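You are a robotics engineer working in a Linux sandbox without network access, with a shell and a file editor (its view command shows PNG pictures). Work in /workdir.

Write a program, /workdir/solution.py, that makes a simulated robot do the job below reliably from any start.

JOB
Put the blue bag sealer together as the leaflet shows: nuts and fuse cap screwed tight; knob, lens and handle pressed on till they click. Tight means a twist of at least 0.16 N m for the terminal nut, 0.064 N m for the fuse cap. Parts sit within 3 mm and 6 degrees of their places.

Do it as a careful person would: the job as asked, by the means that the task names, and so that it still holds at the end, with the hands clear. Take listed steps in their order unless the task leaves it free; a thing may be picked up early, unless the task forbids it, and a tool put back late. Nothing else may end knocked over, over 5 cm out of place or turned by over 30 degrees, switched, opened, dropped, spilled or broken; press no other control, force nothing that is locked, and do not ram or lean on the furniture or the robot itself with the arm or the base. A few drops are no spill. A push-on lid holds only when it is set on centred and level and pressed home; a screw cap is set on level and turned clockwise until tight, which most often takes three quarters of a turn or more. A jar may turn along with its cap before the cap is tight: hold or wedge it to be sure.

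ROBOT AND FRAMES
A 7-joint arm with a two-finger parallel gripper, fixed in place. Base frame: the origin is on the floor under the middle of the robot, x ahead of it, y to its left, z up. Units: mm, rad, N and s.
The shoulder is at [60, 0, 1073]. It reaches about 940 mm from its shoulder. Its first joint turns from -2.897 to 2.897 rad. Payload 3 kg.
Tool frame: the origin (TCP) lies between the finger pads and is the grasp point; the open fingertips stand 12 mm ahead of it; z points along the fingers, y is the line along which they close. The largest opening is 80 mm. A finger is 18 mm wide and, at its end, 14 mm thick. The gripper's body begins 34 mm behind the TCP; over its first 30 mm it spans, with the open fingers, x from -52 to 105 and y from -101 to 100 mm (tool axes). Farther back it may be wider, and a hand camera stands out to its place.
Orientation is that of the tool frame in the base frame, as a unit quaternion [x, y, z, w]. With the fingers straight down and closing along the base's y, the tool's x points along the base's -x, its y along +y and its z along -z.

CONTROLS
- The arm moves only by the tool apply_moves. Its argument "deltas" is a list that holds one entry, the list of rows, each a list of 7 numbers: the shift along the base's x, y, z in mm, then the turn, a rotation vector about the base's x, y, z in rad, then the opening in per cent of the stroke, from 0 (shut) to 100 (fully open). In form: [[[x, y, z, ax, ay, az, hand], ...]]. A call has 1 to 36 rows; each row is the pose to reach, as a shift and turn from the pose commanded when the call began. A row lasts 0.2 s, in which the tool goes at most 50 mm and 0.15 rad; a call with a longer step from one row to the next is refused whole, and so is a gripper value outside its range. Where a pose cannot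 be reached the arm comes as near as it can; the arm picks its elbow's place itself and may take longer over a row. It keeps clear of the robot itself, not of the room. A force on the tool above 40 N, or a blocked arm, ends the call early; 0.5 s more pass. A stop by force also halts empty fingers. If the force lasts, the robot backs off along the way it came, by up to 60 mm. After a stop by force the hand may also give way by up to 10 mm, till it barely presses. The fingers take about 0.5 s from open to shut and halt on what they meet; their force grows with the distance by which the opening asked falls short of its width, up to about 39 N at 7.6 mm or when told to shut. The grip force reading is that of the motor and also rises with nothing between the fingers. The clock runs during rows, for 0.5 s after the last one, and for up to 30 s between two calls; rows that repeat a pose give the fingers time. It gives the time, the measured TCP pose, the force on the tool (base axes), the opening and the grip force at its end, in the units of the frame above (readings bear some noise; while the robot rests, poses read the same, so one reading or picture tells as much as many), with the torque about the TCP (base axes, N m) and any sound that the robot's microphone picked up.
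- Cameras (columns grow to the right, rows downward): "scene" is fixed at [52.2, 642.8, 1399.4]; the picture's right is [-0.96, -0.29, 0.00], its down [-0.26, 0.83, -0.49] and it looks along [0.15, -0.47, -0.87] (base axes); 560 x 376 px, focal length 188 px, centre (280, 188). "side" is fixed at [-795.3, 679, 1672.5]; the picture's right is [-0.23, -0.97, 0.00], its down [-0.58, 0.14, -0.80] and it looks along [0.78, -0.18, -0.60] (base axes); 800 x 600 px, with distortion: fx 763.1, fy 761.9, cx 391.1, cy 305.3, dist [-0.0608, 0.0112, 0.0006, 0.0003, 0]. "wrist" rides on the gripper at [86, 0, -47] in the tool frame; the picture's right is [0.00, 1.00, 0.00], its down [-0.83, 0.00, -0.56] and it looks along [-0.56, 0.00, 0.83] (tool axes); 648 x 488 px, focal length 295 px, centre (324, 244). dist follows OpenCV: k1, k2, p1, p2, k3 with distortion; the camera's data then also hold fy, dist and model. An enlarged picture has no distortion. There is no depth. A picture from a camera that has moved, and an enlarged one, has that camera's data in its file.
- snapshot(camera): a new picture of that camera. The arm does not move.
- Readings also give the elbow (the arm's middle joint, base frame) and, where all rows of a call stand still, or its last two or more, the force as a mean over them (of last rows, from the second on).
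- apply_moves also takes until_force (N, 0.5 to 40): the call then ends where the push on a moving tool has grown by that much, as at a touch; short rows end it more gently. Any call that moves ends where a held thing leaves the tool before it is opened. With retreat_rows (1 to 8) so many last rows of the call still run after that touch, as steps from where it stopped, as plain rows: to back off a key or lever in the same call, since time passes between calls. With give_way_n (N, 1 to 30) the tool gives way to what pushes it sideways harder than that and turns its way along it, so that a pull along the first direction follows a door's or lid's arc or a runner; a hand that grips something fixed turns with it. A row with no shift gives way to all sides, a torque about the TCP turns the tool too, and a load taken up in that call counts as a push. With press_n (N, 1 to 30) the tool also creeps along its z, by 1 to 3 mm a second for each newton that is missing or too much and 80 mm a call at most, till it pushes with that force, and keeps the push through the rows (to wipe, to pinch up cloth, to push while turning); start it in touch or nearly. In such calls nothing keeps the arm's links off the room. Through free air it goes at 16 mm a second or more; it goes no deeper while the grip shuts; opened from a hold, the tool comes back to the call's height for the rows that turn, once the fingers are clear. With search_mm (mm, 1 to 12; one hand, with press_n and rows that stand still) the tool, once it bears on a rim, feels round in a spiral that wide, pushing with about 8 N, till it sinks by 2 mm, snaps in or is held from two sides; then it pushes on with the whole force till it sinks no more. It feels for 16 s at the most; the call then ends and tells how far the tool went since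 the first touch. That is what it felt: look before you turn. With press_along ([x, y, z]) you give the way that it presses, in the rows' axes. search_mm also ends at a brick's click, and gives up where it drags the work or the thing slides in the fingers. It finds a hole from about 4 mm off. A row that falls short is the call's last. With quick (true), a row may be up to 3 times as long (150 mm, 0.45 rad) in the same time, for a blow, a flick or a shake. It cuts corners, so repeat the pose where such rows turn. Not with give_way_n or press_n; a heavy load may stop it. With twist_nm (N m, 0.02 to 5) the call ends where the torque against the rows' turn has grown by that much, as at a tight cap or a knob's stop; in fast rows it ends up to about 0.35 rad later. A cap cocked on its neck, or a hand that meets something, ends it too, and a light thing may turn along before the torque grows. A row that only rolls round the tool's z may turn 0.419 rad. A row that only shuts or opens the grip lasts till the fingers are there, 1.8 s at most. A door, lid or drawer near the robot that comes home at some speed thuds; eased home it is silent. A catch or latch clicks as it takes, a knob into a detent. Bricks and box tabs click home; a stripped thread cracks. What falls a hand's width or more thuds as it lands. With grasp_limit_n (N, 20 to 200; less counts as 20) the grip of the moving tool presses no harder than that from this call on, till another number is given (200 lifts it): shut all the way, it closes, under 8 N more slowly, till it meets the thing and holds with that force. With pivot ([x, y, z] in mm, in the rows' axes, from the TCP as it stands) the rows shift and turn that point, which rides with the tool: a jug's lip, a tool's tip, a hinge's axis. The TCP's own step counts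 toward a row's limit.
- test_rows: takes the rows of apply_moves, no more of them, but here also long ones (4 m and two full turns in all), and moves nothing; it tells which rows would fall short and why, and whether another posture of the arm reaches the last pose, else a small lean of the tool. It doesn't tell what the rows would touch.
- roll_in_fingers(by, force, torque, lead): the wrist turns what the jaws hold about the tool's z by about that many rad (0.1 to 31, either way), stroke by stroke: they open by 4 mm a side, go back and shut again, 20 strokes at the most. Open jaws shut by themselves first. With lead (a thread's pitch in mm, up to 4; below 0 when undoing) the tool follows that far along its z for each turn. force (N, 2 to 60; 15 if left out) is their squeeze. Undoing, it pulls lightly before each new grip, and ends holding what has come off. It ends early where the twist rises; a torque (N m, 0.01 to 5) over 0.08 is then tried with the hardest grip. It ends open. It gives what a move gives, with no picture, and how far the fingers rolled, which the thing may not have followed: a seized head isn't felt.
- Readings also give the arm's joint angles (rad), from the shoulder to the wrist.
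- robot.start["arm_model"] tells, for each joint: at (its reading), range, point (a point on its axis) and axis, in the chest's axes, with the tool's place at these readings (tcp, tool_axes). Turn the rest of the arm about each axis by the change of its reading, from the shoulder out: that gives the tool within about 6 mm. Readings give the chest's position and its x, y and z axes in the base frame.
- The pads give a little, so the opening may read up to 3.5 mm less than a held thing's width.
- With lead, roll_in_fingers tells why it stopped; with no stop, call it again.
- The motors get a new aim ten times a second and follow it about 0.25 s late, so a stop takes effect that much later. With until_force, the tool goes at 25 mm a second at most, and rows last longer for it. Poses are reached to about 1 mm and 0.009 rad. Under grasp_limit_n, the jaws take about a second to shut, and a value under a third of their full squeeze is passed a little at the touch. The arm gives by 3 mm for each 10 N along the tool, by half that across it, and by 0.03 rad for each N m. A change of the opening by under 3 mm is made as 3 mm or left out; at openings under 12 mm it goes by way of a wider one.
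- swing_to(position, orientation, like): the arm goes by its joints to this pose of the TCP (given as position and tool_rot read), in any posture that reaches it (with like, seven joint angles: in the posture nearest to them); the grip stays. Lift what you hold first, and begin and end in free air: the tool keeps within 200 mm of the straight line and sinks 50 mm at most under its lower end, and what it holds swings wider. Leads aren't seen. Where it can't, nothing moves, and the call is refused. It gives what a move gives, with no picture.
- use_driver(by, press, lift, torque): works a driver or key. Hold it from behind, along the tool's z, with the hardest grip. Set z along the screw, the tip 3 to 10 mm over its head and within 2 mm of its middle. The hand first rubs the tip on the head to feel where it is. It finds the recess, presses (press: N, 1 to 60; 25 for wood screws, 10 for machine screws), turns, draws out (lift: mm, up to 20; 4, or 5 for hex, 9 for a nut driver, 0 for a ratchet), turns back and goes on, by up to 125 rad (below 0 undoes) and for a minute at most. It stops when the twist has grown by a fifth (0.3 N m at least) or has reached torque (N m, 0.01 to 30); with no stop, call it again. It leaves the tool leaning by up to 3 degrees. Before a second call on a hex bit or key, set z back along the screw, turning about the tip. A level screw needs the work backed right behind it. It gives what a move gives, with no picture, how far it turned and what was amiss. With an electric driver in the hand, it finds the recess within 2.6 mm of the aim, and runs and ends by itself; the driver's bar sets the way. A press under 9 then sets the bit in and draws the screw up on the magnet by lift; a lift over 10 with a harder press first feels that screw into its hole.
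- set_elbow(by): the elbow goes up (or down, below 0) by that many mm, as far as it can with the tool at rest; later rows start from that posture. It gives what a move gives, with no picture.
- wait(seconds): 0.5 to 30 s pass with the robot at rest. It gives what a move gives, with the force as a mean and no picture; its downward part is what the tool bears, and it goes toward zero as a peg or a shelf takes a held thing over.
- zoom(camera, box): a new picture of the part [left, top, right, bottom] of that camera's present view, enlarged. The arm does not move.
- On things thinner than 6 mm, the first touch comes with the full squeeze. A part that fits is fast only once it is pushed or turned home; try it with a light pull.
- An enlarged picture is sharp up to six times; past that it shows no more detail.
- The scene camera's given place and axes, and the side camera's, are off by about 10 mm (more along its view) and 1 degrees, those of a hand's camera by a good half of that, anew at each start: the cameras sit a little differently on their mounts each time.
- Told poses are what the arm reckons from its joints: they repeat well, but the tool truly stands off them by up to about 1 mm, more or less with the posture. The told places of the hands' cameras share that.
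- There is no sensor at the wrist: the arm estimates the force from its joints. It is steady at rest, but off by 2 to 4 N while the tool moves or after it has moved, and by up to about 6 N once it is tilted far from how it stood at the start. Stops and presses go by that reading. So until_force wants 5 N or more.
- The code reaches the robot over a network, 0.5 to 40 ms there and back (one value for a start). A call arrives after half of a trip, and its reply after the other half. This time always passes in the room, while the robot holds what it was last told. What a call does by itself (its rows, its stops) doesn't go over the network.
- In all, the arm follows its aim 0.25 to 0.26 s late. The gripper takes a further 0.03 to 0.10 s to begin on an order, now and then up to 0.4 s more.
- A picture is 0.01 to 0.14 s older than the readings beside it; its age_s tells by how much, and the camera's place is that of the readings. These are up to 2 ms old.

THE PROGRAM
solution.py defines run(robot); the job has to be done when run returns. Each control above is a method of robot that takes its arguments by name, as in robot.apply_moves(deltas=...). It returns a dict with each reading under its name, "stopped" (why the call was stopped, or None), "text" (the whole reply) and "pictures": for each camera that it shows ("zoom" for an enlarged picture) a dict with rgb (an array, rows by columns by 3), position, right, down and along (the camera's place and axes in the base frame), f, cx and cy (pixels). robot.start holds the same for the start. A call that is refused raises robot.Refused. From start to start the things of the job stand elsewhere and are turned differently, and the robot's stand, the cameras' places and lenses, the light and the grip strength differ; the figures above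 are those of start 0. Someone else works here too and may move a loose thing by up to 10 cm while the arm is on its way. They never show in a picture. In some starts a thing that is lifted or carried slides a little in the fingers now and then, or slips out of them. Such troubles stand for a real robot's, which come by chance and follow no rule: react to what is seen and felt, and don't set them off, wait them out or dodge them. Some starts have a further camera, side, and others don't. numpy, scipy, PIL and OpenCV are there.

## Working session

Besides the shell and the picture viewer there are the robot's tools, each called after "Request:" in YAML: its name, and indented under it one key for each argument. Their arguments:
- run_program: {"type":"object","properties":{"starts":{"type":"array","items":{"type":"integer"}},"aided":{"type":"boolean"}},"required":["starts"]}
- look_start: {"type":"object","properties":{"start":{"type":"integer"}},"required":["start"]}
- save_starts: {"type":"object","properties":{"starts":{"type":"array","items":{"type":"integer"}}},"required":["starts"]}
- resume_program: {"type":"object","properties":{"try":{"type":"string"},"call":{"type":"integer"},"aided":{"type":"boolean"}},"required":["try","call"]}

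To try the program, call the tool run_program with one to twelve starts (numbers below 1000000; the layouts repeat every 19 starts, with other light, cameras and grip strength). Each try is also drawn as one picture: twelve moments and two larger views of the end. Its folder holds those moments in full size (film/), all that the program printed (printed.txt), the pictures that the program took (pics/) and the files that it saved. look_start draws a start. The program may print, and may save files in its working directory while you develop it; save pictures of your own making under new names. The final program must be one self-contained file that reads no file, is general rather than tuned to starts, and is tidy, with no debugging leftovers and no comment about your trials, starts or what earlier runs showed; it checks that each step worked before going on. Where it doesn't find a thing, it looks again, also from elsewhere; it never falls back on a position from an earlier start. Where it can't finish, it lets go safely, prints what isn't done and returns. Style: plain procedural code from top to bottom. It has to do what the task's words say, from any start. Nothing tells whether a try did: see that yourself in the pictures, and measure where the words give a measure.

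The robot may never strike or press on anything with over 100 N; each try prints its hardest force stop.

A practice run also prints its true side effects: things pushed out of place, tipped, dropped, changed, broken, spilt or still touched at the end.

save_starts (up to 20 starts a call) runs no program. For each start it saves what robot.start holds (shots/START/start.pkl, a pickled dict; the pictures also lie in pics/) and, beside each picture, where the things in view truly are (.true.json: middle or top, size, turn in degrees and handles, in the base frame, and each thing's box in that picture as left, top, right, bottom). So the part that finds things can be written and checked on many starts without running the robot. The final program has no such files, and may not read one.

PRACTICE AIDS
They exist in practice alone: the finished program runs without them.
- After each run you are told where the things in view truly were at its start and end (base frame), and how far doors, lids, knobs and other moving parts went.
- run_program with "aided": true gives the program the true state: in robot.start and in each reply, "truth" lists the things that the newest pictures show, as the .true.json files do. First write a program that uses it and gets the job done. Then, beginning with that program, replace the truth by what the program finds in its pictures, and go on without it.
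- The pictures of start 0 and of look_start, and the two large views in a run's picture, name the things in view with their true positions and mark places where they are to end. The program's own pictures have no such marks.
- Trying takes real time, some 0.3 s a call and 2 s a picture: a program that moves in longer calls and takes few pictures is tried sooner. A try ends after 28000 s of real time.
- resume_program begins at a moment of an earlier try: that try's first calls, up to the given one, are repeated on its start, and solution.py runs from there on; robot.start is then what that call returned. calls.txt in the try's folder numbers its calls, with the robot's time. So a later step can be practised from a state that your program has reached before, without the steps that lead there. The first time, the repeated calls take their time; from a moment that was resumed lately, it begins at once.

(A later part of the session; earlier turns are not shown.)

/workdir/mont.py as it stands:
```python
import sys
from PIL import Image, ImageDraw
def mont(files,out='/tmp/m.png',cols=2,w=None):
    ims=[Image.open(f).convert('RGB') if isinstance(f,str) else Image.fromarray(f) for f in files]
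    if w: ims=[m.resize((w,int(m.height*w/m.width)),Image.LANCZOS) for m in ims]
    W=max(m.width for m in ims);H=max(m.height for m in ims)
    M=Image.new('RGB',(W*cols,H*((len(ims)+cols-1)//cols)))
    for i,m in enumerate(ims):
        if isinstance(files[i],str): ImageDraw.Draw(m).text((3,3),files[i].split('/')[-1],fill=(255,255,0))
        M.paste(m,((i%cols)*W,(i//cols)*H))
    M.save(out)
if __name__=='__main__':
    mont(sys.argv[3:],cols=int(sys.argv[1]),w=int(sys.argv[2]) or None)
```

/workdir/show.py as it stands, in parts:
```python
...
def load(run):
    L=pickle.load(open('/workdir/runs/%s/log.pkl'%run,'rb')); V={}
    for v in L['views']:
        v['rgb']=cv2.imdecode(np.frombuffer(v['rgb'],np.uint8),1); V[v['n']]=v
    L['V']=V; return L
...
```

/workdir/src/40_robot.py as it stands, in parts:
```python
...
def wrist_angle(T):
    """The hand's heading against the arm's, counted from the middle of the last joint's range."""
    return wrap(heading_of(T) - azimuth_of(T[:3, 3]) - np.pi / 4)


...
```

```bash
cd /workdir; grep spotted runs/019_start8/dev.txt | head -1 | cut -c1-120; sed -n '/left the tool/,$p' runs/019_start10/dev.txt | cut -c1-210 | grep -v 'spotted\|case#' | head -14; ./py show.py 019_start8 299:lens 301 >/dev/null; cp /tmp/m.png /tmp/a.png; grep -n "look#" runs/019_start10/dev.txt | tail -10 | cut -c1-30
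```

```text
  spotted [('stand', (358, -136, 5, -0.04)), ('tray', (301, -64, 0, -0.04)), ('bar', (-338, -126, 12, 0.04)), ('element'
  #302 apply {} [-300.5   39.7  159.7] F [1.7, 1.0, -0.5] w 0.0 | stopped in row 4: the held thing left the tool; the commanded pose is now the measured one
   held#303 False 0.28 0.37 [ 0. -0.  0.] [0 0 0] w 0.0
   seat#308 inf 0.74 0.74 0.36 0.35 None
  INSPECT rail False 0.74 0.74 0.36 0.35 None
   TRUE clamp rail [-331.3    0.6   16.4] yaw 0 tilt 0 [12. 21.]
   TRUE clamp rail [-329.3   18.3   18.4] yaw 4 tilt 90 [12. 25.]
  !! LOOK_FOR back clamp rail
  found [-330.5    0.4   12.3] [0 0 2]
   TRUE clamp rail [-330.5    0.3   16.2] yaw 1 tilt 0 [12. 21.]
   TRUE clamp rail [-328.6   18.    18.2] yaw 5 tilt 90 [12. 25.]
   look#322 True 0.90 0.90 [ 0.4 -0.2 -0.1] [0 0 1] at [-330.1    0.2   12.2] [0 0 3]
   look#324 True 0.88 0.91 [-0.1 -0.2  0.1] [0 0 0] at [-330.2   -0.    12.4] [0 0 3]
  #326 apply {'until_force': 8.0} [-300.3    0.4   37.4] F [1.6, -0.4, -1.8] w 22.8 | stopped in row 6: touch
  #327 apply {'until_force': 8.0} [-300.     0.3   37.4] F [1.6, 0.0, 0.9] w 22.8 | stopped in row 3: touch
180:   look#322 True 0.90 0.90
181:   look#324 True 0.88 0.91
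196:   look#346 True 0.87 0.85
197:   look#348 True 0.87 0.89
212:   look#370 True 0.66 0.65
213:   look#372 True 0.65 0.67
228:   look#395 True 0.93 0.93
229:   look#397 True 0.92 0.94
244:   look#420 True 0.65 0.65
245:   look#422 True 0.81 0.96
```

View /tmp/a.png

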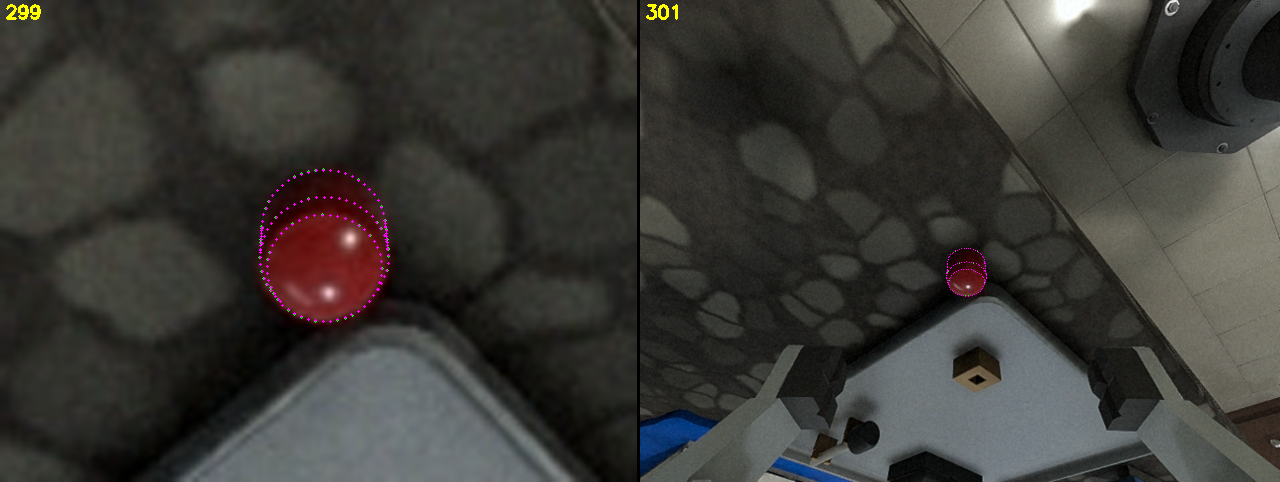

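```bash
cd /workdir
sed -n '/def leaflet_points/,$p' src/32_calib.py; grep -n "^def " src/32_calib.py; ./py - <<'E'
import pickle,numpy as np
s=pickle.load(open('shots/0/start.pkl','rb'))
print([k for k in s]); print([(j['at'],j['range']) for j in s['arm_model']['joints']] if 'joints' in s['arm_model'] else s['arm_model'])
E
grep -h "roll_" runs/019_start{5,8,9,10}/dev.txt | sed 's/.*torque.: \([0-9.]*\).*|/\1/; s/stopped: the twist at the wrist rose to the torque asked for/STOP/; s/fingers rolled://; s/strokes:/s/' | tr '\n' ';'; grep -h "joints allow" -r runs/00*/printed.txt | head -2
```

```text
def leaflet_points(points):
    """Points all over the leaflet that leans behind the case, from marks in the case's frame."""
    x, y, z = points[((points > (0, 70, 20)) & (points < (430, 350, 300))).all(axis=1)].T
    usual = np.array([80.0, 0.0, 0.58])
    plane = least_squares(lambda p: np.r_[p[0] + p[1] * x + p[2] * z - y, (p - usual) * (0.01, 20, 20)],
                          usual, loss="soft_l1", f_scale=2.0).x
    x, z = (grid.ravel() for grid in np.meshgrid(np.arange(0, 450, 8), np.arange(24, 200, 4)))
    return np.c_[x, plane[0] + plane[1] * x + plane[2] * z, z]


def counter_matches(views, frame, low, high):
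    """Marks on the counter that two views share: the views' numbers and the rays in each camera's frame."""
    plans = [plan_view(view, frame, low, high, 1.0) for view in views]
    plans = [(texture_of(rgb), cv2.erode(shown.astype(np.uint8), np.ones((25, 25)))) for rgb, shown in plans]
    matches = []
    for i, (image_a, shown_a) in enumerate(plans):
        for j, (image_b, shown_b) in enumerate(plans[:i]):
            here = cv2.goodFeaturesToTrack(cv2.GaussianBlur(image_a, (0, 0), 1.5), 1000, 0.004, 10,
                                           mask=shown_a & shown_b, blockSize=9)
            if here is None:
                continue
            there = cv2.calcOpticalFlowPyrLK(image_a, image_b, here, None, winSize=(25, 25), maxLevel=2)[0]
            back = cv2.calcOpticalFlowPyrLK(image_b, image_a, there, None, winSize=(25, 25), maxLevel=2)[0]
            for a, b, c in zip(here[:, 0], there[:, 0], back[:, 0]):
                if np.linalg.norm(c - a) > 0.3 or np.linalg.norm(b - a) > 40:
                    continue
                patches = cv2.getRectSubPix(image_a, (25, 25), a), cv2.getRectSubPix(image_b, (25, 25), b)
                if cv2.matchTemplate(*patches, cv2.TM_CCOEFF_NORMED)[0, 0] > 0.85:
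                    rays = [apply(inverse(views[k]["camera"]) @ frame, (*(spot + low), 0)) for k, spot in ((i, a), (j, b))]
                    matches.append([i, j, *rays[0], *rays[1]])
    return np.array(matches).reshape(-1, 8)


def mount_by_fingers(views, told_mount):
    """The camera's place on the hand, from where it sees the open fingers."""
    views = [dict(view, camera=told_mount, screens=[]) for view in views]
    pads = scan(pad_edges(STROKE), np.eye(4), views, (24, 18, 24), 1.5)
    pads, share = fit(pad_edges(STROKE), pads, views, (3, 3, 3, 0.02, 0.02, 0.02), reach=1.5, step=0.7)
    return inverse(pads) @ told_mount if share > 0.5 else told_mount


def mount_by_counter(views, matches, mount, height):
    """Turns the mount about the TCP and shifts the counter until the views agree on the counter's marks."""
    tools = np.array([view["tool"] for view in views])

    def misfit(values):
        cameras = tools @ pose(turn=values[:3] / 1000) @ mount
        spots = []
        for numbers, rays in ((matches[:, 0], matches[:, 2:5]), (matches[:, 1], matches[:, 5:])):
            chosen = cameras[numbers.astype(int)]
            rays = np.einsum("nij,nj->ni", chosen[:, :3, :3], rays)
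            spots.append(chosen[:, :2, 3] + rays[:, :2] * ((values[3] - chosen[:, 2, 3]) / rays[:, 2])[:, None])
        return np.r_[(spots[0] - spots[1]).ravel(), values[:3] / 10]

    values = np.array([0, 0, 0, height])
    for scale in (4.0, 1.5, 0.5):
        values = least_squares(misfit, values, loss="cauchy", f_scale=scale).x
    return pose(turn=values[:3] / 1000) @ mount, values[3]
4:def plan_view(view, frame, low, high, cell, layer="rgb"):
14:def texture_of(rgb):
20:def rays_through(view, pixels):
25:def matched_points(first, second):
41:def counter_height(points):
50:def leaflet_points(points):
60:def counter_matches(views, frame, low, high):
83:def mount_by_fingers(views, told_mount):
91:def mount_by_counter(views, matches, mount, height):
['stopped', 'text', 't', 'position', 'tool_rot', 'wrist_force', 'ft_torque', 'width', 'finger_force', 'joint angles', 'elbow', 'chest position', 'chest axes', 'pictures', 'arm_model']
{'at': [0.48206, -0.599, -0.08133, 2.6714, -0.05201, 1.06832, 0.43965], 'range': [[-2.86234, 2.86234], [-1.72788, 1.72788], [-2.86234, 2.86234], [0.10472, 3.03687], [-2.86234, 2.86234], [-0.57596, 3.12414], [-3.64774, 2.07694]], 'point': [[60.0, 0.0, 0.0], [60.0, 0.0, 0.0], [-97.9, -82.6, 261.0], [-34.6, -57.1, 307.3], [307.6, 99.3, 194.6], [307.6, 99.3, 194.6], [387.2, 136.8, 87.6]], 'axis': [[0.0, 0.0, 1.0], [-0.4636, 0.8861, 0.0], [-0.4996, -0.2614, 0.8259], [-0.4026, 0.9142, 0.0458], [0.7929, 0.3733, -0.4816], [-0.4258, 0.9048, 0.0003], [-0.0002, 0.0002, -1.0]], 'slides': [False, False, False, False, False, False, False], 'tcp': [387.2, 136.8, -12.4], 'tool_axes': [[-1.0, -0.0002, 0.0002], [-0.0002, 1.0, 0.0002], [-0.0002, 0.0002, -1.0]]}
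0.19  15.708 s 7;0.19  15.708 s 7;0.19  6.37 s 5 STOP;0.19  1.71 s 3 STOP;0.19  1.1 s 3 STOP;0.19  15.708 s 7;0.19  15.708 s 7;0.19  6.632 s 5 STOP;0.19  1.606 s 3 STOP;0.19  2.251 s 5 STOP;0.19  9.809 s 9 STOP;0.19  0.035 s 2 STOP;0.19  15.708 s 7;0.19  15.708 s 7;0.19  6.964 s 5 STOP;0.19  0.035 s 2 STOP;0.19  15.708 s 7;0.19  15.708 s 7;0.19  6.859 s 5 STOP;0.19  0.035 s 2 STOP;0.085  12.025 s 7 STOP;0.085  0.017 s 2 STOP;0.19  15.708 s 7;0.19  15.708 s 7;0.19  6.58 s 5 STOP;0.19  0.908 s 2 STOP;0.19  15.708 s 7;0.19  15.708 s 7;0.19  7.034 s 5 STOP;0.19  6.405 s 9 STOP;0.19  3.124 s 7 STOP;0.19  3.351 s 6 STOP;0.19  2.513 s 5 STOP;0.19  4.346 s 8 STOP;0.19  0.035 s 2 STOP;0.085  12.479 s 7 STOP;0.085  0.017 s 2 STOP;0.19  15.708 s 7;0.19  15.708 s 7;0.19  6.562 s 5 STOP;0.19  1.588 s 3 STOP;0.19  2.688 s 5 STOP;0.19  6.72 s 9;0.19  6.423 s 7 STOP;0.19  1.728 s 3 STOP;0.19  0.017 s 2 STOP;0.19  15.708 s 7;0.19  15.708 s 7;0.19  6.632 s 5 STOP;0.19  4.73 s 7 STOP;0.19  5.69 s 7 STOP;0.19  6.423 s 8 STOP;0.19  0.96 s 2 STOP;joints allow a turn about the tool's z of: [1.92, -4.538]
{'stopped': None, 't': 3.0, 'position': [385.4, 463.3, 899.9], 'tool_rot': [-0.366, 0.93, 0.001, 0.0], 'wrist_force': [-0.7, 1.8, -0.4], 'mean force': [-0.34, 1.11, -0.29], 'ft_torque': [-0.05, -0.12, 0.09], 'width': 79.9, 'finger_force': 0.0, 'joint angles': [0.775, 0.3, 0.185, 2.159, -0.084, 0.689, 0.264], 'elbow': [172.2, 130.0, 1351.2], "joints allow a turn about the tool's z of": [1.92, -4.538], 'chest position': [-0.0, -0.1, 1073.2], 'chest axes': [[1.0, 0.0, 0.0], [0.0, 1.0, 0.0], [0.0, 0.0, 1.0]]}
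```

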